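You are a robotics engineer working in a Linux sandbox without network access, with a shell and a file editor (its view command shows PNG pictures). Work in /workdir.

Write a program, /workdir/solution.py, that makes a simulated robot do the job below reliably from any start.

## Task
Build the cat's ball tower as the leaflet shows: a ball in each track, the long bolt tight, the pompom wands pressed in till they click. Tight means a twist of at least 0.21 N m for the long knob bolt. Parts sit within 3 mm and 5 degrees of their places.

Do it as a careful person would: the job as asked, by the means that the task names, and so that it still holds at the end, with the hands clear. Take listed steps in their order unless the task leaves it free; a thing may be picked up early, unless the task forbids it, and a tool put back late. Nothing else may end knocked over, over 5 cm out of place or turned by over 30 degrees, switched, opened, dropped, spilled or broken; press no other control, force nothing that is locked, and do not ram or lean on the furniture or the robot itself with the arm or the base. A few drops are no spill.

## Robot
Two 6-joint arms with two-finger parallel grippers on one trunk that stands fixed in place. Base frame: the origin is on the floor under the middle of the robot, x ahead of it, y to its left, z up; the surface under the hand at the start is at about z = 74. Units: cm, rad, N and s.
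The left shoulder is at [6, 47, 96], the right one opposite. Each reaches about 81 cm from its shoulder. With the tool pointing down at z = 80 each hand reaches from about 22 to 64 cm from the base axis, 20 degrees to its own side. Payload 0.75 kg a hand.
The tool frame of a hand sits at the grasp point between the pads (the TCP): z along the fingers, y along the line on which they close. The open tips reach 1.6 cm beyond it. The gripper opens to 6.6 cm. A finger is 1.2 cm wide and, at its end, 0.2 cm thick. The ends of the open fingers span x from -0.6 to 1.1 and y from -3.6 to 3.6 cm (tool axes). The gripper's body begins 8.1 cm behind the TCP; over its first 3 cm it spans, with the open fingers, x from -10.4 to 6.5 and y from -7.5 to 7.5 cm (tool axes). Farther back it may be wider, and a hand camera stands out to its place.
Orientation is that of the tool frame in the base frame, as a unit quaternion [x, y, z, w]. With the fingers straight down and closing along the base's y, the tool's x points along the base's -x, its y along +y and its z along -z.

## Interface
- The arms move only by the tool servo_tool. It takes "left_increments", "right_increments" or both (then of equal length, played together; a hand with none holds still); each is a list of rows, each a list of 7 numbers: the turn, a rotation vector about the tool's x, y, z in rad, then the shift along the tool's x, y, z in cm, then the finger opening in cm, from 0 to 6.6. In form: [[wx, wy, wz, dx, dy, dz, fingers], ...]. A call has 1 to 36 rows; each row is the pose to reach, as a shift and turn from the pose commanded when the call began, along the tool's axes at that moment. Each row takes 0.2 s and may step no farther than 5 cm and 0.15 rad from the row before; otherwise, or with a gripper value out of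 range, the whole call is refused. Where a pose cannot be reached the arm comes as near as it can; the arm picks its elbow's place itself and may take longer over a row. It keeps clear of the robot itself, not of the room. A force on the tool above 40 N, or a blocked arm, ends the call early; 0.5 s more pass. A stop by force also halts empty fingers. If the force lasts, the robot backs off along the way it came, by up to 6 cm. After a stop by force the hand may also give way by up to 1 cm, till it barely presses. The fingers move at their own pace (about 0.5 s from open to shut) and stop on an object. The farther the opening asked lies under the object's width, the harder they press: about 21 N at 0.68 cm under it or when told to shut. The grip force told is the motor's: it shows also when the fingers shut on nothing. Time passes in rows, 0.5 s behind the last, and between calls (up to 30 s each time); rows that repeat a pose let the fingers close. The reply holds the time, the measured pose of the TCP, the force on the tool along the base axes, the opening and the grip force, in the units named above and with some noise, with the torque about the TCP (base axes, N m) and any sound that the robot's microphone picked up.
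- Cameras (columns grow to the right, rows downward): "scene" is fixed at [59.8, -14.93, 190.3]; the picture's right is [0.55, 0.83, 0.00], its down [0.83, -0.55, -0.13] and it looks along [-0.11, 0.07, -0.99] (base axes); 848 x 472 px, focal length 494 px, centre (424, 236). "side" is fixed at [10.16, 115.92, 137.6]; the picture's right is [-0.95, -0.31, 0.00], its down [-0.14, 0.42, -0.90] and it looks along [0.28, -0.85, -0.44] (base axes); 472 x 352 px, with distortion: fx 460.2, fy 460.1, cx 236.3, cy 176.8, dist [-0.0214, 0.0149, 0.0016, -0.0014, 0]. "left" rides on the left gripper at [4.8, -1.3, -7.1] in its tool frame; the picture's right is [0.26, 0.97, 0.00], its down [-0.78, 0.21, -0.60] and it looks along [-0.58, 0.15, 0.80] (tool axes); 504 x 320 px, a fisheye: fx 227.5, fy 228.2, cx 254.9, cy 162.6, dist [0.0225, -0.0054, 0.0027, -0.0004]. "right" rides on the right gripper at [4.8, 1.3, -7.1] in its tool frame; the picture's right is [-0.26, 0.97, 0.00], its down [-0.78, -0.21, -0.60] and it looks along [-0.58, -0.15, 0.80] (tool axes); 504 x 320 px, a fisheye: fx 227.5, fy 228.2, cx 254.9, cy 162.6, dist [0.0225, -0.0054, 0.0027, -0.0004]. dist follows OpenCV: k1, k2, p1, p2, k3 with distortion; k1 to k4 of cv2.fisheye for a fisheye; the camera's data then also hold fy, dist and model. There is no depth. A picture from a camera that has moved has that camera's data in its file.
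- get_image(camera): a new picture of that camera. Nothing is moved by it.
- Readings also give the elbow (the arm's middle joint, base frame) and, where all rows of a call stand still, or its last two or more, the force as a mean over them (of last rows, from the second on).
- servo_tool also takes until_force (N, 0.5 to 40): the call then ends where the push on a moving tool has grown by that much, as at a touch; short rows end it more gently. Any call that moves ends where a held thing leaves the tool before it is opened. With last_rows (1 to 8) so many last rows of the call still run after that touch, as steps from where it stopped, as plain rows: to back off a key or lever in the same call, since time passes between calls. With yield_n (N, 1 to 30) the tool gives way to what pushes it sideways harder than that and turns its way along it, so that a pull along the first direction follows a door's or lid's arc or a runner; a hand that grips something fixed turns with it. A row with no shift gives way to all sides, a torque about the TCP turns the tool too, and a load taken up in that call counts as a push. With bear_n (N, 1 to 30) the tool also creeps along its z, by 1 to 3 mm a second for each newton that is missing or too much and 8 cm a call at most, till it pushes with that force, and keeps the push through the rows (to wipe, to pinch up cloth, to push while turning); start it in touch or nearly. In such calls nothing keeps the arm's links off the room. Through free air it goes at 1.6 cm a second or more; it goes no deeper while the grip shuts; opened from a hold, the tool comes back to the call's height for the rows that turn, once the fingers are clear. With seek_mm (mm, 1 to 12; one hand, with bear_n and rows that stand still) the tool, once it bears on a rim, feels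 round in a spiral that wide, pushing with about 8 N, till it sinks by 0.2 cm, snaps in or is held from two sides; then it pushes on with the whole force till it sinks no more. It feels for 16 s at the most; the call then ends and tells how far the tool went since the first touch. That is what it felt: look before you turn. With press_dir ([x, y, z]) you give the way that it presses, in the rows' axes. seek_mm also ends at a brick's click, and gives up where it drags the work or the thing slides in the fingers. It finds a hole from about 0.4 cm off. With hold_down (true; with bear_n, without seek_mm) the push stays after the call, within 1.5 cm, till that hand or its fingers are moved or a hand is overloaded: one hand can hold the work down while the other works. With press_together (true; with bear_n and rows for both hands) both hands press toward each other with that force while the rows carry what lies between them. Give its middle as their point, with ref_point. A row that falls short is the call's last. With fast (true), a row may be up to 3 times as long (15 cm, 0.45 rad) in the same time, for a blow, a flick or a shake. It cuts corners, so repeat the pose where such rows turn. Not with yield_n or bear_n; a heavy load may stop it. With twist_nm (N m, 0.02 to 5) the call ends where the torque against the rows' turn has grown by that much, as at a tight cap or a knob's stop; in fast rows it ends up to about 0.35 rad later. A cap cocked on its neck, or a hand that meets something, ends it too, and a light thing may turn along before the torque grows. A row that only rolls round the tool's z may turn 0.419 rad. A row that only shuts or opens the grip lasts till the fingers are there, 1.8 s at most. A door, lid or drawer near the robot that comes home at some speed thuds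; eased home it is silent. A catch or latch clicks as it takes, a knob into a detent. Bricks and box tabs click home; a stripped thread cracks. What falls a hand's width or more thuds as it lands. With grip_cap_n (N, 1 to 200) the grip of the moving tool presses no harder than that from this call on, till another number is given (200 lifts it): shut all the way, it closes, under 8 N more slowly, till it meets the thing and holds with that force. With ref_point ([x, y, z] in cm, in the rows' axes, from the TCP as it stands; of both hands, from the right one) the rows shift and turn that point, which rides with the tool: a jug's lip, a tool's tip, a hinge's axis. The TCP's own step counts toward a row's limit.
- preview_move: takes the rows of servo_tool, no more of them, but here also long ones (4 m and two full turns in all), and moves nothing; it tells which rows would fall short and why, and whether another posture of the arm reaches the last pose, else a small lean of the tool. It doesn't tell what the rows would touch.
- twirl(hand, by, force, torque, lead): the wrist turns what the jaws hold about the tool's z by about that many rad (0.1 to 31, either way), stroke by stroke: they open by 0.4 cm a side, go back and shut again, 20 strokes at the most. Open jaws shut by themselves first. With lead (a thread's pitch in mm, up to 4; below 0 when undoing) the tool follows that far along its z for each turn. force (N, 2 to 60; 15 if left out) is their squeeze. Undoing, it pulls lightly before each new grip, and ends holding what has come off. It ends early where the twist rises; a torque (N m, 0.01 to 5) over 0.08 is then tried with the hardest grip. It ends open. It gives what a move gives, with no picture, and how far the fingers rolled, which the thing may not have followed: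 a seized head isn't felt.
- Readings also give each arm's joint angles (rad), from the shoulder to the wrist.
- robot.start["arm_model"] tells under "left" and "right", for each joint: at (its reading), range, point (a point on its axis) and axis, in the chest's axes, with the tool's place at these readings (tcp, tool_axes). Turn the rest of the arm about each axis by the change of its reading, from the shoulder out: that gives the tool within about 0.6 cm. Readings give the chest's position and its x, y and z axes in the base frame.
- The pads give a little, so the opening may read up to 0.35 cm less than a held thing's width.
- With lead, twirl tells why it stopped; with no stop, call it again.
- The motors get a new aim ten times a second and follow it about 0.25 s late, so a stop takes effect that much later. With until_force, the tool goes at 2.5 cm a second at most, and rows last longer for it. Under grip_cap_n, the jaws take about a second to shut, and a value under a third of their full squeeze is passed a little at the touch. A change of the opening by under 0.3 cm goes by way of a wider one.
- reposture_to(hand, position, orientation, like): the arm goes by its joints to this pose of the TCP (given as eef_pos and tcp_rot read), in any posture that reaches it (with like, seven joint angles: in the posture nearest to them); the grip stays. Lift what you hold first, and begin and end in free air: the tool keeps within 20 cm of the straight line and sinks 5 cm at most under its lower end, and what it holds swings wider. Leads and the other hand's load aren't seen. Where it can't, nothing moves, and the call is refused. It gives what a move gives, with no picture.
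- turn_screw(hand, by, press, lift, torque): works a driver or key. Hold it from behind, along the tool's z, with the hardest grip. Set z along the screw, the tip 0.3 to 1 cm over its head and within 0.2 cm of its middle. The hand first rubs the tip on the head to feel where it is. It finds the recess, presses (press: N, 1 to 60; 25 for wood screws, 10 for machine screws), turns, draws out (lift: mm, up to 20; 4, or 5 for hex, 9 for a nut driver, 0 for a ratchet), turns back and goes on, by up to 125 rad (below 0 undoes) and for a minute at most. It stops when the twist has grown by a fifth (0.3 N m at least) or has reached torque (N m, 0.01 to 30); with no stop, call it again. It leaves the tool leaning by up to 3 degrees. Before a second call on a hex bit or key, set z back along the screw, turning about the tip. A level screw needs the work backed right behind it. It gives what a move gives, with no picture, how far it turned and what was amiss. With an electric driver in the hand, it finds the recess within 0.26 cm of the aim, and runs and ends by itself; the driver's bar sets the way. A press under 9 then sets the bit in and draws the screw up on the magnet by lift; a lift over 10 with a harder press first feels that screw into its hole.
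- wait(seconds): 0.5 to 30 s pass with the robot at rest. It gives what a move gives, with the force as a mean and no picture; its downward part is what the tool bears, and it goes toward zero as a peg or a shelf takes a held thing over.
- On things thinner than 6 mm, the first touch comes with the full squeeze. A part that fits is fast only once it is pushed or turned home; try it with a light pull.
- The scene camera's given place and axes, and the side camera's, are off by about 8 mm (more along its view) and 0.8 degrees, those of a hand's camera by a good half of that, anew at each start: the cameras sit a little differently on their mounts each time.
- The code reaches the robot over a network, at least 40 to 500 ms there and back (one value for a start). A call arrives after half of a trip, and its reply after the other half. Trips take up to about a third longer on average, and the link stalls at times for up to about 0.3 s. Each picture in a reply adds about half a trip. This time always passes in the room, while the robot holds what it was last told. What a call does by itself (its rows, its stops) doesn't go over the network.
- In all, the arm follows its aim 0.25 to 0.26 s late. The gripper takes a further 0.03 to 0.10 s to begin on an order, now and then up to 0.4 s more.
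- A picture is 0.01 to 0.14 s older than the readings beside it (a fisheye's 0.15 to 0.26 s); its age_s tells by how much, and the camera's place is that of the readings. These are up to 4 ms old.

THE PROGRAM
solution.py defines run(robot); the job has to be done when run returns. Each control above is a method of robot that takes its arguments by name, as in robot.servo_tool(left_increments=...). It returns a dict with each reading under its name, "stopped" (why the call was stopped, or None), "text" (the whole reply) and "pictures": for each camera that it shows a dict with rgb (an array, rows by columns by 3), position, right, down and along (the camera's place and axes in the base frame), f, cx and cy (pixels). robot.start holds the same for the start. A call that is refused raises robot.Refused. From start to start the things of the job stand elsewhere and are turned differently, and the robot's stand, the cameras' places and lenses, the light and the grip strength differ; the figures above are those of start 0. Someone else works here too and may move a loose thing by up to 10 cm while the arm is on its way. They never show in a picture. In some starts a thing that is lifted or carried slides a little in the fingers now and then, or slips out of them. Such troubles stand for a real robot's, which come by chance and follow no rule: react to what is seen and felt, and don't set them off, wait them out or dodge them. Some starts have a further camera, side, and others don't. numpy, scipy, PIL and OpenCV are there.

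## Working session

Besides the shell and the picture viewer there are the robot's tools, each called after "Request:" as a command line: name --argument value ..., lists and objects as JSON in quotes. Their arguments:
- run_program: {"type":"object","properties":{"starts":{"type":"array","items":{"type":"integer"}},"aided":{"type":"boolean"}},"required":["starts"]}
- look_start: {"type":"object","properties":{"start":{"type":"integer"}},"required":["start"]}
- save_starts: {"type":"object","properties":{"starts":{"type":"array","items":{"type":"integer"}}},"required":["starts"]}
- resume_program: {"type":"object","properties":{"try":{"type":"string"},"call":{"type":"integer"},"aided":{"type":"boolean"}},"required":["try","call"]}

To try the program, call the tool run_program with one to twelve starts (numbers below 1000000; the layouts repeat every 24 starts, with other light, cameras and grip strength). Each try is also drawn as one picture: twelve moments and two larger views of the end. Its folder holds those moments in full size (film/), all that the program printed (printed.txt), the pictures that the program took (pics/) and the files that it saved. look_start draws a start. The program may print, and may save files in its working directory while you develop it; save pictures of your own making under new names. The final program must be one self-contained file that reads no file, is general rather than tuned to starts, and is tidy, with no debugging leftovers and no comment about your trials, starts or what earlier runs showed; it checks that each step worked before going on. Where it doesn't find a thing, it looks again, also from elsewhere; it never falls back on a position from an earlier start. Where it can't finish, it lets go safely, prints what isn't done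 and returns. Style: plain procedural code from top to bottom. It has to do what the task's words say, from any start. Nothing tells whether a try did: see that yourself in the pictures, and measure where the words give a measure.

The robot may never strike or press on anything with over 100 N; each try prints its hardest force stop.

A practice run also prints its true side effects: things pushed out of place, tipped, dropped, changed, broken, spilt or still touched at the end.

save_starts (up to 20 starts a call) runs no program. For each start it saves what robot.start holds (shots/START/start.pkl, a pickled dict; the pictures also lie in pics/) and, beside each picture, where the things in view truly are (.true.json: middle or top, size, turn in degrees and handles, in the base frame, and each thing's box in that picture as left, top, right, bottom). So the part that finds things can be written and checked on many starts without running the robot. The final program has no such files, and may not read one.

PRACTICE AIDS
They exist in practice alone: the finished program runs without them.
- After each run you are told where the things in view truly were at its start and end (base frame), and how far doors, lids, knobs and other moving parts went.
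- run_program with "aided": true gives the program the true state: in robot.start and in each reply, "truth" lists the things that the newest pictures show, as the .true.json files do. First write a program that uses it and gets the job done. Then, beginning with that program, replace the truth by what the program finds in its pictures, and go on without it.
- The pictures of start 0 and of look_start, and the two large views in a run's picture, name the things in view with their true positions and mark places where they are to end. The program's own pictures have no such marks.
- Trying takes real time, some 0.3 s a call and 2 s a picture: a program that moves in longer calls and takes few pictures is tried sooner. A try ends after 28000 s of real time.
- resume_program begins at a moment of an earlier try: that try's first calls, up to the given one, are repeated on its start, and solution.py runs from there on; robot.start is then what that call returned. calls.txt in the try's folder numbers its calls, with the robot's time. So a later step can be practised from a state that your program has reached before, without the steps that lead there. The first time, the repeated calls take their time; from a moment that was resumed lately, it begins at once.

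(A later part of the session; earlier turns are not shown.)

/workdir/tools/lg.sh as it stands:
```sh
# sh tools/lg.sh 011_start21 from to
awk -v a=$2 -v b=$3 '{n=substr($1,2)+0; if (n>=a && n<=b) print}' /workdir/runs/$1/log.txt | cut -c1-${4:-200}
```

```bash
cd /workdir && sh tools/lg.sh 021_start184 377 470 200; echo ......; sh tools/lg.sh 021_start184 639 992 200
```

```text
[377 612s] look 114 left
[377 612s]   fit tower q 0.92 [ 55.9  -17.73  77.02] axis [ 0. -0.  1.] [0.03 0.01 0.   0.   0.   0.  ]
[377 612s]   fit narrow q 0.86 [ 1.36  0.9  14.37] axis [-0.  0.  1.] [ 1.13  0.97  0.13  0.02  0.22 -2.65]
[377 612s]    part narrow foot [ 1.36  0.9  12.37] axis [-0.09  0.09] yaw -2.81 F [4.  1.3 3.6]
[378 615s] trim [-0.14  0.18 -0.1   0.08  0.24  0.4 ]
[379 616s] trim [-0.02  0.04 -0.1  -0.05  0.14 -0.07]
[380 616s] look 115 left
[380 616s]   fit tower q 0.89 [ 55.91 -17.71  77.02] axis [ 0. -0.  1.] [0.05 0.02 0.   0.   0.   0.  ]
[380 616s]   fit narrow q 0.86 [-0.03 -0.02 11.54] axis [ 0.01 -0.    1.  ] [-0.04  0.02 -0.    0.2   0.54 -1.02]
[380 616s]    part narrow foot [-0.05 -0.02  9.54] axis [ 0.41 -0.24] yaw -1.04 F [2.5 1.3 3.1]
[386 622s] lower 0.5/11.4 0.8/8.2 0.6/7.2 0.7/6.4 1.1/5.0 2.1/0.5 0.2/0.0
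[387 622s] look 116 left
[387 622s]   fit tower q 0.9 [ 55.89 -17.71  77.02] axis [ 0. -0.  1.] [0.02 0.03 0.   0.   0.   0.  ]
[387 622s]   fit narrow q 0.91 [ 0.01  0.02 10.35] axis [-0.    0.01  1.  ] [-0.02 -0.   -0.05 -0.11 -0.17  0.71]
[387 622s]    part narrow foot [ 0.01 -0.01  8.35] axis [-0.04  0.71] yaw 0.59 F [-8.9 -4.5 -0.8]
[387 622s] threaded narrow 0
[392 629s] look 117 left
[392 629s]   fit tower q 0.84 [ 55.89 -17.72  77.02] axis [-0.  0.  1.] [ 0.03  0.02 -0.   -0.   -0.    0.  ]
[392 629s]   fit narrow q 0.87 [ 0.01  0.16 10.08] axis [0.02 0.   1.  ] [ 0.01  0.16  0.08 -0.23  1.15 -0.37]
[392 629s]   fit narrow q 0.88 [-0.03  0.22 10.14] axis [ 0.02 -0.    1.  ] [-0.03  0.22 -0.76  0.    1.27 -0.51]
[392 629s] seat narrow [-0.03  0.22  0.14] 0.13 1.28 0.88
[392 629s] STATE 10
[395 638s] look 118 scene
[395 638s]   fit tower q 0.9 [ 57.23 -15.77  77.96] axis [-0.01 -0.    1.  ] 
[395 638s] survey {'base': [], 'wide': [], 'narrow': [], 'roof': [93], 'ball': [84], 'wand': [93, 92, 91], 'bolt': [92], 'post': [92, 76, 74]} 2
[395 638s] pick post left [42.94 33.03 76.92] 5.85 lean 12.0 z 1.1 
[397 646s] look 119 left
[397 646s]   fit post q 0.92 [42.23 31.54 76.33] axis [ 0.02 -0.    1.  ] [ 0.29  0.26 -0.59  0.35  1.17 -0.03]
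[397 646s]   fit post q 0.92 [42.23 31.54 76.33] axis [ 0.02 -0.    1.  ] [-0.71 -1.49 -0.59  0.35  1.17 -0.03]
[398 648s] trim [-0.17  0.01 -0.29  0.28  0.37 -0.37]
[399 648s] look 120 left
[399 648s]   fit post q 0.89 [42.33 31.45 76.34] axis [0.02 0.   1.  ] [ 0.09 -0.09  0.01 -0.37 -0.06  0.14]
[400 650s] trim [-0.11 -0.12 -0.15  0.15  0.26  0.02]
[401 650s] look 121 left
[401 650s]   fit post q 0.83 [42.31 31.45 76.45] axis [0.02 0.   1.  ] [-0.02 -0.01  0.11  0.17  0.12 -0.07]
[401 650s] trim [-0.12 -0.13 -0.04  0.49  0.37 -0.15]
[402 652s] trim [-0.01 -0.05  0.09  0.57  0.11 -0.38]
[404 654s] gap post 1.44
[406 656s] look 122 left
[406 656s]   fit post q 0.81 [42.42 31.31 81.4 ] axis [0.05 0.03 1.  ] [ 0.11  0.14 -0.11 -0.48  1.88 -0.02]
[406 656s]   grip [-0.12 -0.12  1.11] [-0.23 -0.01 -0.97]
[406 656s] placing inf
[406 656s] meeting 8.96 [42.02  4.5  95.46]
[408 661s] look 123 left
[408 661s]   fit post q 0.94 [42.05  4.76 95.37] axis [0.16 0.87 0.47] [-0.11  0.1   0.11  1.27 -0.47  0.47]
[408 661s]   grip [-0.01 -0.02  0.99] [-0.21 -0.01 -0.98]
[410 668s] look 124 right
[410 668s]   fit post q 0.67 [41.52  5.25 95.59] axis [0.1  0.88 0.47] [-0.53  0.49  0.22 -0.35 -0.41  3.36]
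[410 668s]   fit post q 0.68 [41.52  4.98 95.7 ] axis [0.1  0.91 0.41] [ 0.06  0.09  0.04 -4.31 -1.02  3.31]
[410 668s]   fit post q 0.71 [41.49  5.84 95.33] axis [0.1  0.86 0.5 ] [-0.04 -2.54  1.71  1.47 -1.86  2.77]
[410 668s]   fit post q 0.68 [41.51  5.48 95.49] axis [0.1  0.87 0.49] [ 0.01 -1.26  0.58  0.82 -1.66  2.72]
[411 670s] trim [-0.25  0.06 -0.08 -0.22  0.35  0.35]
[412 670s] look 125 right
[412 670s]   fit post q 0.63 [41.62  5.3  95.58] axis [0.11 0.86 0.5 ] [ 0.13 -0.53  0.25  0.22 -0.   -0.63]
[413 672s] trim [-0.11  0.01 -0.01 -0.18  0.09  0.02]
[414 672s] look 126 right
[414 672s]   fit post q 0.69 [41.65  5.12 95.63] axis [0.11 0.86 0.5 ] [ 0.04 -0.19  0.05 -0.05  0.02 -0.29]
[415 674s] trim [-0.03  0.12 -0.06  0.18  0.06  0.23]
[416 674s] look 127 right
[416 674s]   fit post q 0.58 [41.69  5.04 95.64] axis [0.12 0.86 0.49] [ 0.04 -0.08  0.01 -0.58  0.08 -0.11]
[416 674s] trim [ 0.01  0.03 -0.04 -0.41  0.19  0.09]
[418 677s] gap post 1.44
[421 680s] look 128 right
[421 680s]   fit post q 0.74 [41.77  5.04 95.61] axis [-0.1  -0.89 -0.45] [-0.03 -0.14  0.03 -2.82 -0.05  0.79]
[421 680s]   grip [-0.01 -0.09  1.  ] [-0.57  0.01 -0.82]
[422 686s] placing 0.33
[424 693s] look 129 right
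[424 693s]   fit post q 0.78 [ 58.97 -17.32  93.78] axis [0.02 0.01 1.  ] [ 0.04  0.01 -0.   -0.98  0.13  0.03]
[424 693s]   grip [-0.   -0.04  1.  ] [-0.58  0.01 -0.81]
[424 693s]   fit tower q 0.89 [ 57.58 -16.29  76.69] axis [-0.01  0.02  1.  ] [ 1.06  0.98 -0.11 -1.26 -0.82  2.4 ]
[424 693s]   tilt right [ 2.29  2.46 -0.01]
[424 693s]    part post foot [ 1.47 -1.47 14.7 ] axis [ 1.97 -1.07] yaw 17.8 F [2.7 2.  5.2]
[425 696s] trim [ 0.08 -0.16  0.01 -0.32 -0.11  0.11]
[426 696s] look 130 right
[426 696s]   fit post q 0.76 [ 59.63 -15.57  89.66] axis [ 0.01 -0.    1.  ] [ 0.03 -0.   -0.02 -0.61 -0.18  0.01]
[426 696s]   grip [ 0.01 -0.02  1.02] [-0.58  0.01 -0.81]
[426 696s]   fit tower q 0.88 [ 57.36 -15.88  76.79] axis [0. 0. 1.] [ 0.07 -0.    0.05 -0.12  0.05  0.09]
[426 696s]   tilt right [ 2.41  2.41 -0.01]
[426 696s]    part post foot [ 2.26  0.14 10.53] axis [ 0.31 -0.24] yaw 19.8 F [-0.1 -0.6  3.5]
[436 705s] lower 2.0/9.8 0.9/7.8 1.0/7.8 1.3/7.4 1.4/6.1 1.5/4.1 0.7/4.3 0.7/3.6 0.8/3.1 1.0/1.4 0.4/-0.9
[437 705s] look 131 right
[437 705s]   fit post q 0.67 [ 59.68 -15.78  88.66] axis [-0.06 -0.04  1.  ] [-0.11 -0.11  0.06  2.56 -3.66 -0.03]
[437 705s]   grip [-0.05 -0.25  0.94] [-0.52  0.01 -0.85]
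[437 705s]   fit tower q 0.85 [ 57.37 -15.88  76.77] axis [-0. -0.  1.] [-0.   -0.03 -0.01  0.03 -0.09 -0.57]
[437 705s]   tilt right [ 2.38  2.5  -0.01]
[437 705s]    part post foot [2.46 0.06 9.54] axis [-3.22 -2.07] yaw 20.26 F [-6.1 -5.4  0.8]
[437 705s] threaded post 0
[442 712s] look 132 right
[442 712s]   fit tower q 0.9 [ 57.21 -15.72  76.76] axis [0. 0. 1.] [-0.14  0.16 -0.02 -0.04  0.12  1.03]
[442 712s]   tilt right [ 2.43  2.38 -0.  ]
[442 712s]   fit post q 0.74 [ 2.37  0.03 11.52] axis [-0.04 -0.02  1.  ] [-0.03  0.03  0.02  1.37 -2.38 -0.02]
[442 712s]   fit post q 0.76 [ 2.23 -0.07 11.68] axis [-0.06 -0.04  1.  ] [-0.17 -0.07 -0.72  2.38 -3.31 -0.43]
[442 712s] seat post [-0.17 -0.07  0.18] 0.05 4.1 0.76
[442 712s] STATE 11
[444 717s] look 133 scene
[444 717s]   fit tower q 0.87 [ 56.83 -16.52  78.02] axis [-0.01 -0.    1.  ] 
[444 717s] survey {'base': [], 'wide': [], 'narrow': [], 'roof': [93], 'ball': [85], 'wand': [93, 92, 91], 'bolt': [92], 'post': [75, 72]} 2
[444 717s] pick post left [35.63 18.41 76.86] 5.77 lean 12.0 z 1.1 
[446 722s] look 134 left
[446 722s]   fit post q 0.9 [35.41 17.78 76.29] axis [-0.    0.01  1.  ] [-0.22 -0.12 -0.56 -0.25 -0.08  0.  ]
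[446 722s]   fit post q 0.9 [35.41 17.78 76.29] axis [-0.    0.01  1.  ] [-0.22 -0.62 -0.56 -0.25 -0.08  0.  ]
[447 725s] trim [-0.1   0.01 -0.23  0.07  0.2   0.24]
[448 725s] look 135 left
[448 725s]   fit post q 0.9 [35.46 17.69 76.29] axis [0.   0.01 1.  ] [ 0.05 -0.1  -0.   -0.05  0.17 -0.02]
[449 727s] trim [-0.09 -0.04 -0.09  0.14  0.14 -0.33]
[450 727s] look 136 left
[450 727s]   fit post q 0.94 [35.51 17.69 76.26] axis [0.   0.01 1.  ] [ 0.05  0.   -0.03  0.11 -0.08  0.01]
[450 727s] trim [-0.04 -0.04 -0.12  0.22  0.09 -0.26]
[452 730s] gap post 1.44
[454 732s] look 137 left
[454 732s]   fit post q 0.81 [35.54 17.55 81.29] axis [-0.01 -0.03  1.  ] [ 0.01 -0.06 -0.06  1.94 -0.27  0.01]
[454 732s]   grip [0.   0.15 1.28] [-0.24  0.   -0.97]
[454 732s] placing inf
[454 732s] meeting 7.22 [44.11  1.11 92.73]
[456 740s] look 138 left
[456 740s]   fit post q 0.92 [44.63  1.32 92.82] axis [ 0.16  0.95 -0.26] [-0.04  0.09  0.04  0.74  0.2   1.23]
[456 740s]   grip [-0.02  0.05  1.22] [-0.22  0.01 -0.97]
[458 747s] look 139 right
[458 747s]   fit post q 0.81 [45.14  2.41 94.13] axis [ 0.11  0.96 -0.26] [ 0.51  1.09  1.31 -0.14  0.19  2.55]
[458 747s]   fit post q 0.81 [45.13  2.43 94.12] axis [ 0.11  0.96 -0.26] [ 0.5  -0.2   0.35 -0.    0.66  2.39]
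[458 747s]   fit post q 0.8 [45.07  2.51 94.03] axis [ 0.12  0.96 -0.26] [ 1.29 -1.19  1.73  0.39  0.52  2.09]
[458 747s]   fit post q 0.82 [45.18  2.36 94.2 ] axis [ 0.11  0.96 -0.27] [-0.54  0.81 -0.89 -0.28  0.75  2.58]
[459 750s] trim [-0.18  0.18 -0.03 -0.13  0.23  0.17]
[460 750s] look 140 right
[460 750s]   fit post q 0.75 [45.36  2.38 94.05] axis [ 0.09  0.95 -0.28] [ 0.19  0.02 -0.14 -0.88  0.1   0.92]
[461 752s] trim [-0.05  0.03 -0.1  -0.24 -0.29 -0.18]
[462 752s] look 141 right
[462 752s]   fit post q 0.73 [45.39  2.33 93.92] axis [ 0.11  0.96 -0.27] [ 0.02 -0.05 -0.14  0.52 -0.07 -0.73]
[463 754s] trim [ 0.03 -0.14 -0.13  0.11  0.08 -0.25]
[464 754s] look 142 right
[464 754s]   fit post q 0.63 [45.43  2.3  93.83] axis [ 0.11  0.96 -0.26] [ 0.04 -0.03 -0.09  0.66 -0.09 -0.52]
[464 754s] trim [ 0.07 -0.17 -0.23  0.83 -0.01 -0.77]
[465 755s] trim [-0.02 -0.01  0.29  1.05 -0.29 -0.48]
[466 756s] trim [ 0.05  0.01  0.22  1.15 -0.51 -0.49]
[467 757s] trim [-0.08  0.01  0.03  0.5  -0.83 -0.35]
[469 759s] gap post 1.44
......
[639 1107s] look 200 scene
[639 1107s]   fit tower q 0.73 [ 56.52 -16.07  78.02] axis [-0.   -0.01  1.  ] 
[639 1107s] survey {'base': [], 'wide': [], 'narrow': [], 'roof': [90], 'ball': [], 'wand': [93, 91], 'bolt': [92], 'post': []} 0
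[639 1107s] pick roof right [ 45.42 -38.96  77.02] 1.71 lean 20.0 z 0.8 
[641 1116s] look 201 right
[641 1116s]   fit roof q 0.94 [ 46.57 -38.61  77.18] axis [0.02 0.02 1.  ] [ 1.15  0.35  0.16 -0.38  1.87  5.88]
[642 1119s] trim [ 0.05  0.02  0.14 -0.65 -0.53 -0.16]
[643 1119s] look 202 right
[643 1119s]   fit roof q 0.9 [ 46.64 -38.71  77.21] axis [0.03 0.01 1.  ] [ 0.07 -0.1   0.03  0.1   0.14  0.06]
[644 1120s] trim [-0.02 -0.1   0.05 -0.4   0.11  0.21]
[645 1120s] look 203 right
[645 1120s]   fit roof q 0.84 [ 46.62 -38.7   77.22] axis [0.03 0.01 1.  ] [-0.02  0.01  0.01  0.08  0.09  0.17]
[645 1120s] trim [-0.04 -0.09  0.06 -0.24  0.19  0.36]
[647 1123s] gap roof 2.77
[649 1125s] look 204 right
[649 1125s]   fit roof q 0.87 [ 46.5  -38.75  82.08] axis [0.03 0.01 1.  ] [ 0.07  0.05  0.08  0.16 -0.35 -0.83]
[649 1125s]   grip [-0.02  0.05  0.65] [-0.34 -0.   -0.94]
[649 1125s] placing 0.41
[651 1139s] view [ 1.49 22.63 31.85]
[652 1139s] look 205 left
[652 1139s]   fit tower q 0.76 [ 56.78 -15.24  75.52] axis [ 0.02 -0.05  1.  ] [-0.89  0.48 -1.28  2.76  1.34  1.77]
[652 1139s]   tilt left [-2.61  2.3  -0.1 ]
[654 1142s] look 206 left
[654 1142s]   fit tower q 0.9 [ 57.4  -16.54  76.28] axis [0. 0. 1.] [-0.05  0.02  0.   -0.    0.   -0.  ]
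[654 1142s]   fit roof q 0.9 [ 0.05  0.28 19.43] axis [0.02 0.01 1.  ] [ 0.06  0.37  0.1   0.05  0.87 -4.49]
[654 1142s]    part roof foot [ 0.01  0.26 17.23] axis [1.05 0.39] yaw -4.81 F [19.6 11.   3.2]
[655 1144s] trim [-0.03  0.18 -0.1  -0.03  0.05  0.54]
[656 1146s] trim [ 0.08 -0.12  0.07 -0.01 -0.02 -0.09]
[657 1146s] look 207 left
[657 1146s]   fit tower q 0.89 [ 57.41 -16.56  76.28] axis [0. 0. 1.] [-0.03 -0.    0.   -0.    0.   -0.  ]
[657 1146s]   fit roof q 0.93 [-0.01  0.1  16.62] axis [0.01 0.   1.  ] [ 0.07 -0.02  0.04 -0.13  0.34  0.26]
[657 1146s]    part roof foot [-0.02  0.1  14.42] axis [0.36 0.12] yaw 0.34 F [3.5 1.4 3.4]
[665 1153s] lower 1.0/10.2 1.2/7.8 0.5/7.5 0.7/5.2 0.3/5.0 1.2/4.7 0.3/2.9 1.3/1.3 1.2/-1.3
[666 1153s] look 208 left
[666 1153s]   fit tower q 0.89 [ 57.41 -16.55  76.28] axis [0. 0. 1.] [-0.04  0.01  0.   -0.    0.   -0.  ]
[666 1153s]   fit roof q 0.93 [-0.1  -0.03 15.46] axis [0.02 0.01 1.  ] [-0.03 -0.03 -0.01  0.07  0.01 -0.94]
[666 1153s]    part roof foot [-0.14 -0.06 13.26] axis [0.94 0.71] yaw -0.64 F [-12.4  -7.2  -2.5]
[666 1153s] threaded roof 0
[672 1162s] look 209 left
[672 1162s]   fit tower q 0.85 [ 57.4  -16.48  76.28] axis [0. 0. 1.] [-0.04  0.08 -0.   -0.    0.   -0.  ]
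[672 1162s]   fit roof q 0.88 [-0.19 -0.35 15.21] axis [-0.06 -0.11  0.99] [-0.19 -0.35  0.01  6.02 -3.77  2.19]
[672 1162s]   fit roof q 0.45 [-0.29  0.11 16.1 ] axis [ 0.02 -0.03  1.  ] [-0.29  0.11  0.    1.74  0.87  0.82]
[672 1162s] seat roof [-0.19 -0.35  0.01] 0.28 7.14 0.88
[672 1162s] TROUBLE the roof does not sit in its place 
[674 1173s] STATE end
```

View /workdir/runs/021_start184/film.png

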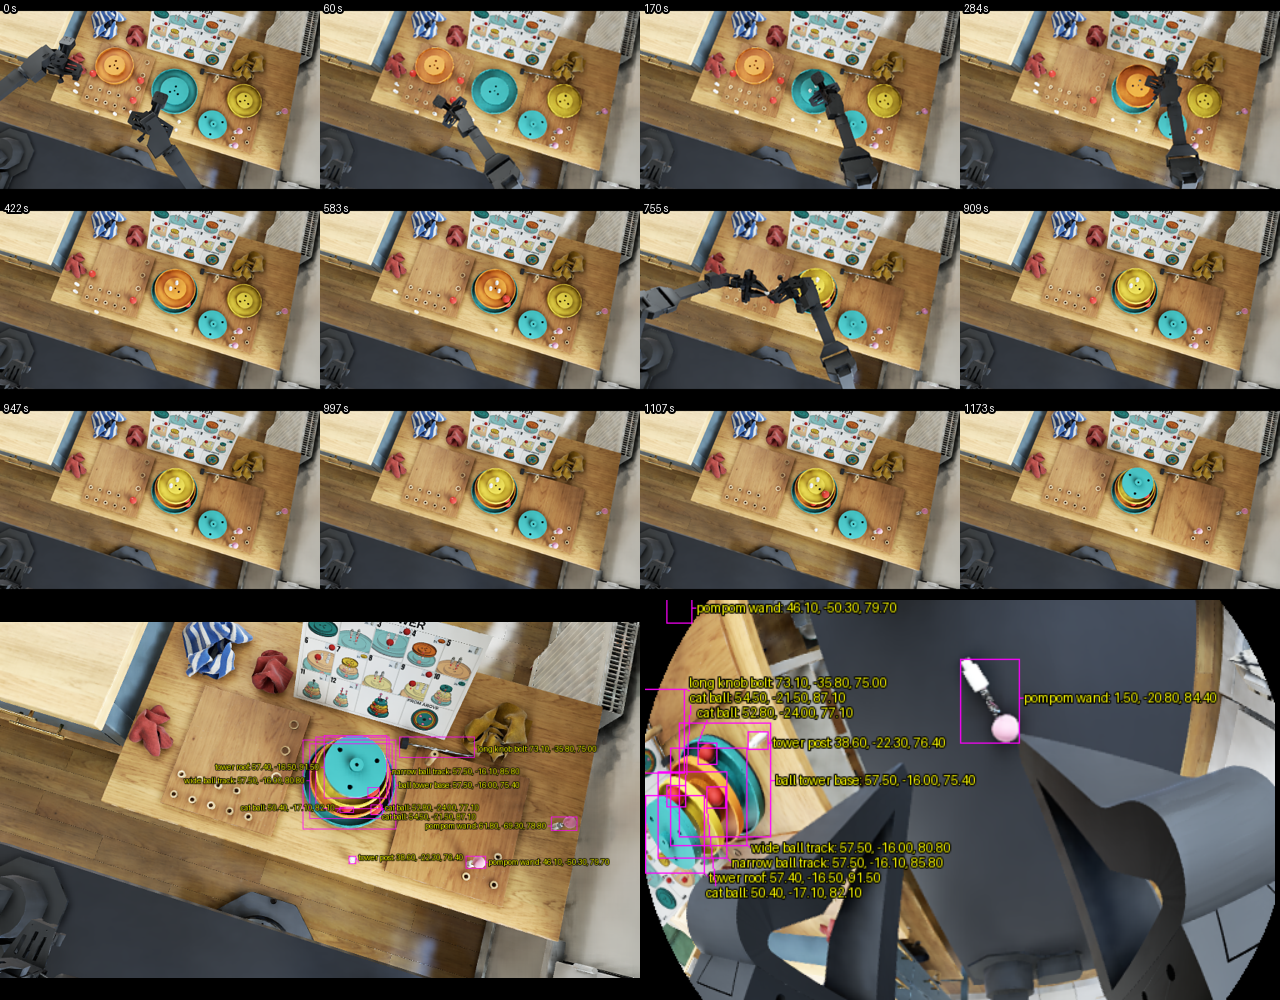

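```bash
cd /workdir && cat src/f_map.py
```

```text
# ---------------------------------------------------------------- the map of the table

CONVINCING = {"base": 0.5, "wide": 0.45, "narrow": 0.6, "roof": 0.6, "ball": 0.68, "wand": 0.68, "bolt": 0.55, "post": 0.72}


def part_model(kind):
    return lambda eye: outline(kind, eye, range(3))


def tower_outline(eye):
    """The edges in sight of all that is built, in the base's frame."""
    built = [thing for thing in things("built") if thing["kind"] != "ball"]
    discs = [thing for thing in built if thing["kind"] in DISCS]
    edges = []
    for thing in built:
        kind, place = thing["kind"], thing["place"]
        if kind == "bolt" or kind == "post" and place[2, 3] < discs[-1]["place"][2, 3]:
            continue
        own = outline(kind, apply(inverse(place), eye), range(3))
        for points, tangents, outward, name, reach in own[:1] if kind in DISCS and thing is not discs[-1] else own:
            edge = apply(place, points), tangents @ place[:3, :3].T, outward @ place[:3, :3].T, name, reach
            edges.append((edge, thing))
    points = np.vstack([edge[0] for edge, _ in edges])
    hidden = np.zeros(len(points), bool)
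    for thing in built:
        foreign = np.concatenate([np.full(len(edge[0]), owner is not thing) for edge, owner in edges])
        inward = inverse(thing["place"])
        for radius, bottom, top in SHAPES[thing["kind"]]:
            hidden |= foreign & pierces(apply(inward, eye), apply(inward, points), (radius + 0.08, bottom, top), 1.0)
    parts = np.split(hidden, np.cumsum([len(edge[0]) for edge, _ in edges])[:-1])
    return [only(edge, ~part) for (edge, _), part in zip(edges, parts)]


def move_tower(T):
    WORLD["tower"] = pose([*T[:2, 3], TABLE - SHAPES["base"][0][1]], rot_z(bearing(T[:3, 0])))
    for thing in things("built"):
        thing["T"] = WORLD["tower"] @ thing["place"]


def add_to_tower(kind, place):
    WORLD["things"].append({"kind": kind, "state": "built", "place": place, "T": WORLD["tower"] @ place})


def shift_map(shift):
    """A close look corrects the whole map, and in part the scene camera's place."""
    shift = np.array([*shift[:2], 0.0])
    WORLD["shift"] = np.clip(WORLD["shift"] + 0.5 * shift, -3.5, 3.5)
    WORLD["tower"], WORLD["table ends"] = shifted(WORLD["tower"], shift), WORLD["table ends"] + shift
    for thing in WORLD["things"] + [WORLD["view"]]:
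        thing["T"] = shifted(thing["T"], shift)


def turn_tower(cam, T):
    """Turns the tower's pose about its axis onto the holes and pegs in the picture."""
    def model(eye):
        return [edge for edge in tower_outline(eye) if edge[3] in ("dark", "white", "pink")]

    turns = [T @ pose(R=rot_z(angle * DEG)) for angle in range(-60, 61, 4)]
    scores = np.ravel([match(cam, turned, model, np.zeros((1, 3)), 0.25) + np.zeros(1) for turned in turns])
    return turns[scores.argmax()] if scores.max() > scores[15] + 0.15 else T


def see_tower(hand, cam, before=(), still=False):
    """Finds the tower in a hand's picture, near where that hand saw it last, and sets the hand level by it.

    Before it stand parts (kind, pose, margin in pixels). For a hand that has kept still, the tower can only have slid.
    """
    arm, view = ARMS[hand], dict(cam, free=cam["free"].copy())
    for part in before:
        cover_part(view, *part)
    guess = arm["tower"]
    spread = [0.3, 0.3, 0.002, 1e-4, 1e-4, DEG] if still else [2, 2, 2, DEG, DEG, 4 * DEG]
    T, quality = fit(view, guess, tower_outline, spread)
    for span, height, enough in ((3.5, 0.8, 0.7), (8.0, 1.6, 0.55)):
        if quality < enough:
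            rough = search(view, guess, tower_outline, span, 0.5, (0.0,) if still else (-height, 0.0, height))
            T, quality = best_of((T, quality), fit(view, rough, tower_outline, spread, reaches=(14, 10, 6, 4, 2)))
    if not still:
        T, quality = best_of((T, quality), fit(view, turn_tower(view, T), tower_outline, spread, reaches=(5, 3, 2)))
    keep_fit(cam, "tower", T, quality, guess)  # dev
    if quality < 0.4:
        raise Trouble("the tower is not where it was")
    if not still or length(step_to(guess, T) * [1, 1, 0, 0, 0, 3]) > 0.12:
        arm["tower"] = level_hand(hand, cam, T)


def scene_view(robot, name="scene"):
    cam = camera(listen(robot.get_image(camera=name))["pictures"][name])
    if name == "scene":
        cam["T"] = shifted(cam["T"], WORLD["shift"])
    for hand in HANDS:
        cover_arm(cam, hand, 1.0)
    keep_look(cam, name)  # dev
    return cam


def top_disc():
    return [thing for thing in things("built") if thing["kind"] in DISCS][-1]


def before_disc(cam, point, among):
    eye = cam["T"][:3, 3]
    return any(pierces(apply(inverse(disc["T"]), eye), apply(inverse(disc["T"]), [point]), SHAPES[disc["kind"]][0])[0]
               for disc in among if disc["kind"] in DISCS)


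def over_tower(cam, point):
    return before_disc(cam, point, things("built"))


def misgiving(cam, kind, T):
    """What speaks against a find: with a pompom a post is a wand's foot, and a ball of a dull red is a fold of cloth."""
    if kind == "post":
        return 0.25 * (sample(cue(cam, "pink"), project(cam, apply(T, np.outer([-1, 1], POMPOM_HEIGHT * UP)))).max() > 0.7)
    if kind == "ball":
        pixels = project(cam, sphere_edge(T[:3, 3], 0.9, cam["T"][:3, 3], "")[0])
        return np.clip(0.42 - np.median(sample(cue(cam, "red") * cam["rgb"][..., 0], pixels)) / 1000, 0, 0.2)
    return 0.0


def loose_in(cam, kind, area):
    """Loose things of a kind in a picture, on the table or left on top of the tower, the likeliest first."""
    top = top_disc()
    found = [pair for pair in spot(cam, kind, area) if not over_tower(cam, pair[1][:3, 3])]
    if kind != "ball":
        reach = 4 if kind in DISCS else SHAPES[top["kind"]][0][0]
        ground = top["T"][2, 3] + (3.5 if kind in DISCS else -GROOVE / 2)
        found += [(score - 0.06, T) for score, T in spot(cam, kind, around(top["T"][:3, 3], reach), ground)
                  if over_tower(cam, T[:3, 3])]
    found = [{"kind": kind, "state": "loose", "T": T, "score": score - misgiving(cam, kind, T)} for score, T in found]
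    return sorted(found, key=lambda thing: 0.025 * failures_at(thing) + 0.06 * failures_at(thing, "absences") - thing["score"])


def failures_at(thing, record="failures"):
    """How often taking a thing here has failed; or how often it was not even there at a close look."""
    return sum(kind == thing["kind"] and length((place - thing["T"][:3, 3])[:2]) < 2 for kind, place in WORLD[record])


def holders_in(cam, area):
    """The bolt's tall holder in the scene camera's picture or, till it is known, all bores that may be its top."""
    top = BOARD - SHAPES["tube"][0][1]
    if "tube pixel" in WORLD:
        return [{"kind": "tube", "state": "fixed", "T": pose(at_height(cam, WORLD["tube pixel"], top))}]
    return [{"kind": "tube", "state": "doubtful", "T": pose(point)} for point in spot_bores(cam, area, top)
            if not before_disc(cam, point, WORLD["things"])]


def survey(robot):
    """With both arms out of the way, maps the tower and all loose parts anew."""
    for hand in empty_first():
        park(robot, hand)
    cam = scene_view(robot)
    for span, step in ((2.5, 0.4), (14, 0.7)):
        rough = search(cam, WORLD["tower"], tower_outline, span, step)
        T, quality = fit(cam, rough, tower_outline, [2, 2, 0.3, 0.01, 0.01, 0.1], reaches=(4, 3, 2))
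        if quality > 0.6:
            move_tower(T)
            break
    keep_fit(cam, "tower", T, quality)  # dev
    WORLD["things"] = things("built") + things("fixed", "mast")
    WORLD["view"] = cam
    middle = WORLD["middle"] + WORLD["shift"]
    WORLD["table ends"] = TABLE_ENDS + middle * [1, 1, 0]
    WORLD["area"] = area = np.array([middle[0] - 26, middle[0] + 19, middle[1] - 64, middle[1] + 58])
    foot = spot_leaflet(cam, middle)
    if foot is not None:
        WORLD["things"].append({"kind": "leaflet", "state": "fixed", "T": pose(foot, rot_y(-75 * DEG)) @ pose([8, 0, 0])})
    for thing in things("built"):
        if thing["kind"] not in DISCS + ("ball",):
            cover_part(cam, thing["kind"], thing["T"], 1)
    uncovered = dict(cam, free=cam["free"].copy())
    for kind, count in COUNTS.items():
        wanted = count - len(things("built", kind))
        for k, thing in enumerate(loose_in(cam, kind, area)[:wanted + 2] if wanted else []):
            if k < wanted and thing["score"] > CONVINCING[kind]:
                WORLD["things"].append(thing)
                keep_fit(cam, kind, thing["T"], thing["score"], quiet=True)  # dev
                if kind not in DISCS:
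                    cover_part(cam, kind, thing["T"], 0)
            elif kind == "post" and thing["score"] > 0.66 and thing["T"][2, 2] > 0.9 and not on_tower(thing["T"]):
                WORLD["things"].append(dict(thing, state="doubtful"))
    WORLD["things"] += holders_in(uncovered, area)
    note("survey", {k: [int(100 * t["score"]) for t in things("loose", k)] for k in COUNTS}, len(things("doubtful")))  # dev


def look_down(robot, hand, point, distance, lean=5):
    """A picture of a place from above, or None where this hand cannot take one."""
    toward = bearing(point - ARMS[hand]["shoulder"])
    ways = np.array([(turn, each, more) for turn in (0, -30, 30) for each in (5, 15, 25, 35, 45) for more in (0, 6, 12, 18)])
    tools = np.array([drawn_back(pinching(point, aim(toward + turn * DEG, each * DEG)), distance + more)
                      for turn, each, more in ways])
    cost = effort(hand, tools, 6.6) + ((ways[:, 1] - lean) / 30) ** 2 + ways[:, 2] / 3
    if not np.isfinite(cost.min()):
        return None
    park(robot, other(hand))
    ARMS[hand].update(opening=6.6, tower=WORLD["tower"])
    travel(robot, hand, tools[cost.argmin()])
    return look(robot, hand)


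def nearest_hand(point):
    return min(HANDS, key=lambda hand: length(point - ARMS[hand]["shoulder"]))


def other_views(robot, area):
    """Pictures of the table from elsewhere: the side camera's if there is one, then the hands' all over it."""
    if "side" in robot.start["pictures"]:
        yield scene_view(robot, "side"), area
    for y in np.arange(area[2] + 14, area[3] - 8, 18):
        for x in (area[0] + 9, area[1] - 17):
            point = np.array([x, y, GROUND])
            cam = look_down(robot, nearest_hand(point), point, 20)
            if cam is not None:
                yield cam, np.clip(around(point, 18), area[[0, 0, 2, 2]], area[[1, 1, 3, 3]])


def hunt(robot, kind):
    """Looks from elsewhere for a part that the scene camera does not show clearly."""
    for thing in loose_in(WORLD["view"], kind, WORLD["area"])[:1]:
        if thing["score"] > 0.45 and not failures_at(thing):
            WORLD["things"].append(thing)
            return
    for cam, area in other_views(robot, WORLD["area"]):
        for thing in things("built") + things("loose"):
            if thing["kind"] not in DISCS:
                cover_part(cam, thing["kind"], thing["T"], 8)
        for thing in loose_in(cam, kind, area)[:1]:
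            if thing["score"] > CONVINCING[kind] - 0.1 and failures_at(thing) < 2:
                WORLD["things"].append(thing)
                return
    raise Trouble(f"no {kind} is to be seen")


def find_holder(robot):
    """Tells the bolt's tall holder, which the hands must keep clear of, from the low ones that look alike from above."""
    shifts, model = grid(2.5, 0.1), part_model("tube")
    for thing in sorted(things("doubtful", "tube"), key=lambda bore: bore["T"][0, 3] < WORLD["tower"][0, 3])[:6]:
        point = thing["T"][:3, 3]
        cam = look_down(robot, nearest_hand(point), point, 9, 20)
        if cam is not None:
            rough = shifted(thing["T"], shifts[agreement(cam, thing["T"], model, shifts).argmax()])
            _, quality = fit(cam, rough, model, [1, 1, 0.5, DEG, DEG, 0.1], reaches=(4, 3, 2))
            keep_fit(cam, "tube", _, quality, thing["T"])  # dev
            if quality > 0.52:
                WORLD["tube pixel"] = project(WORLD["view"], point)
                return


def find_base(robot):
    """Starts the map with the base, which each hand then measures from close by."""
    for hand in HANDS:
        park(robot, hand)
    area = np.array([25.0, 80.0, -60.0, 50.0])
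    score, T = spot(scene_view(robot), "base", area, TABLE)[0]
    views = other_views(robot, area)
    while score < CONVINCING["base"]:
        cam, part = next(views, (None, None))
        if cam is None:
            raise Trouble("no base is to be seen")
        score, T = spot(cam, "base", part, TABLE)[0]
    WORLD.update(things=[], middle=T[:3, 3] - WORLD["shift"])
    move_tower(T)
    add_to_tower("base", np.eye(4))
    survey(robot)
    near = nearest_hand(T[:3, 3])
    for hand in (other(near), near):
        cam = look_down(robot, hand, WORLD["tower"][:3, 3] - 8 * (hand != near) * unit(T[:3, 3] - ARMS[hand]["shoulder"]), 11)
        T, quality = fit_disc(cam, WORLD["tower"], "base", 6) if cam else (None, 0)
        keep_fit(cam, "base", T, quality, WORLD["tower"])  # dev
        if quality > 0.5:
            T = level_hand(hand, cam, T)
        elif hand == near:
            raise Trouble("the base's holes are not to be seen")
    shift_map(T[:3, 3] - WORLD["tower"][:3, 3])
    move_tower(T)
```

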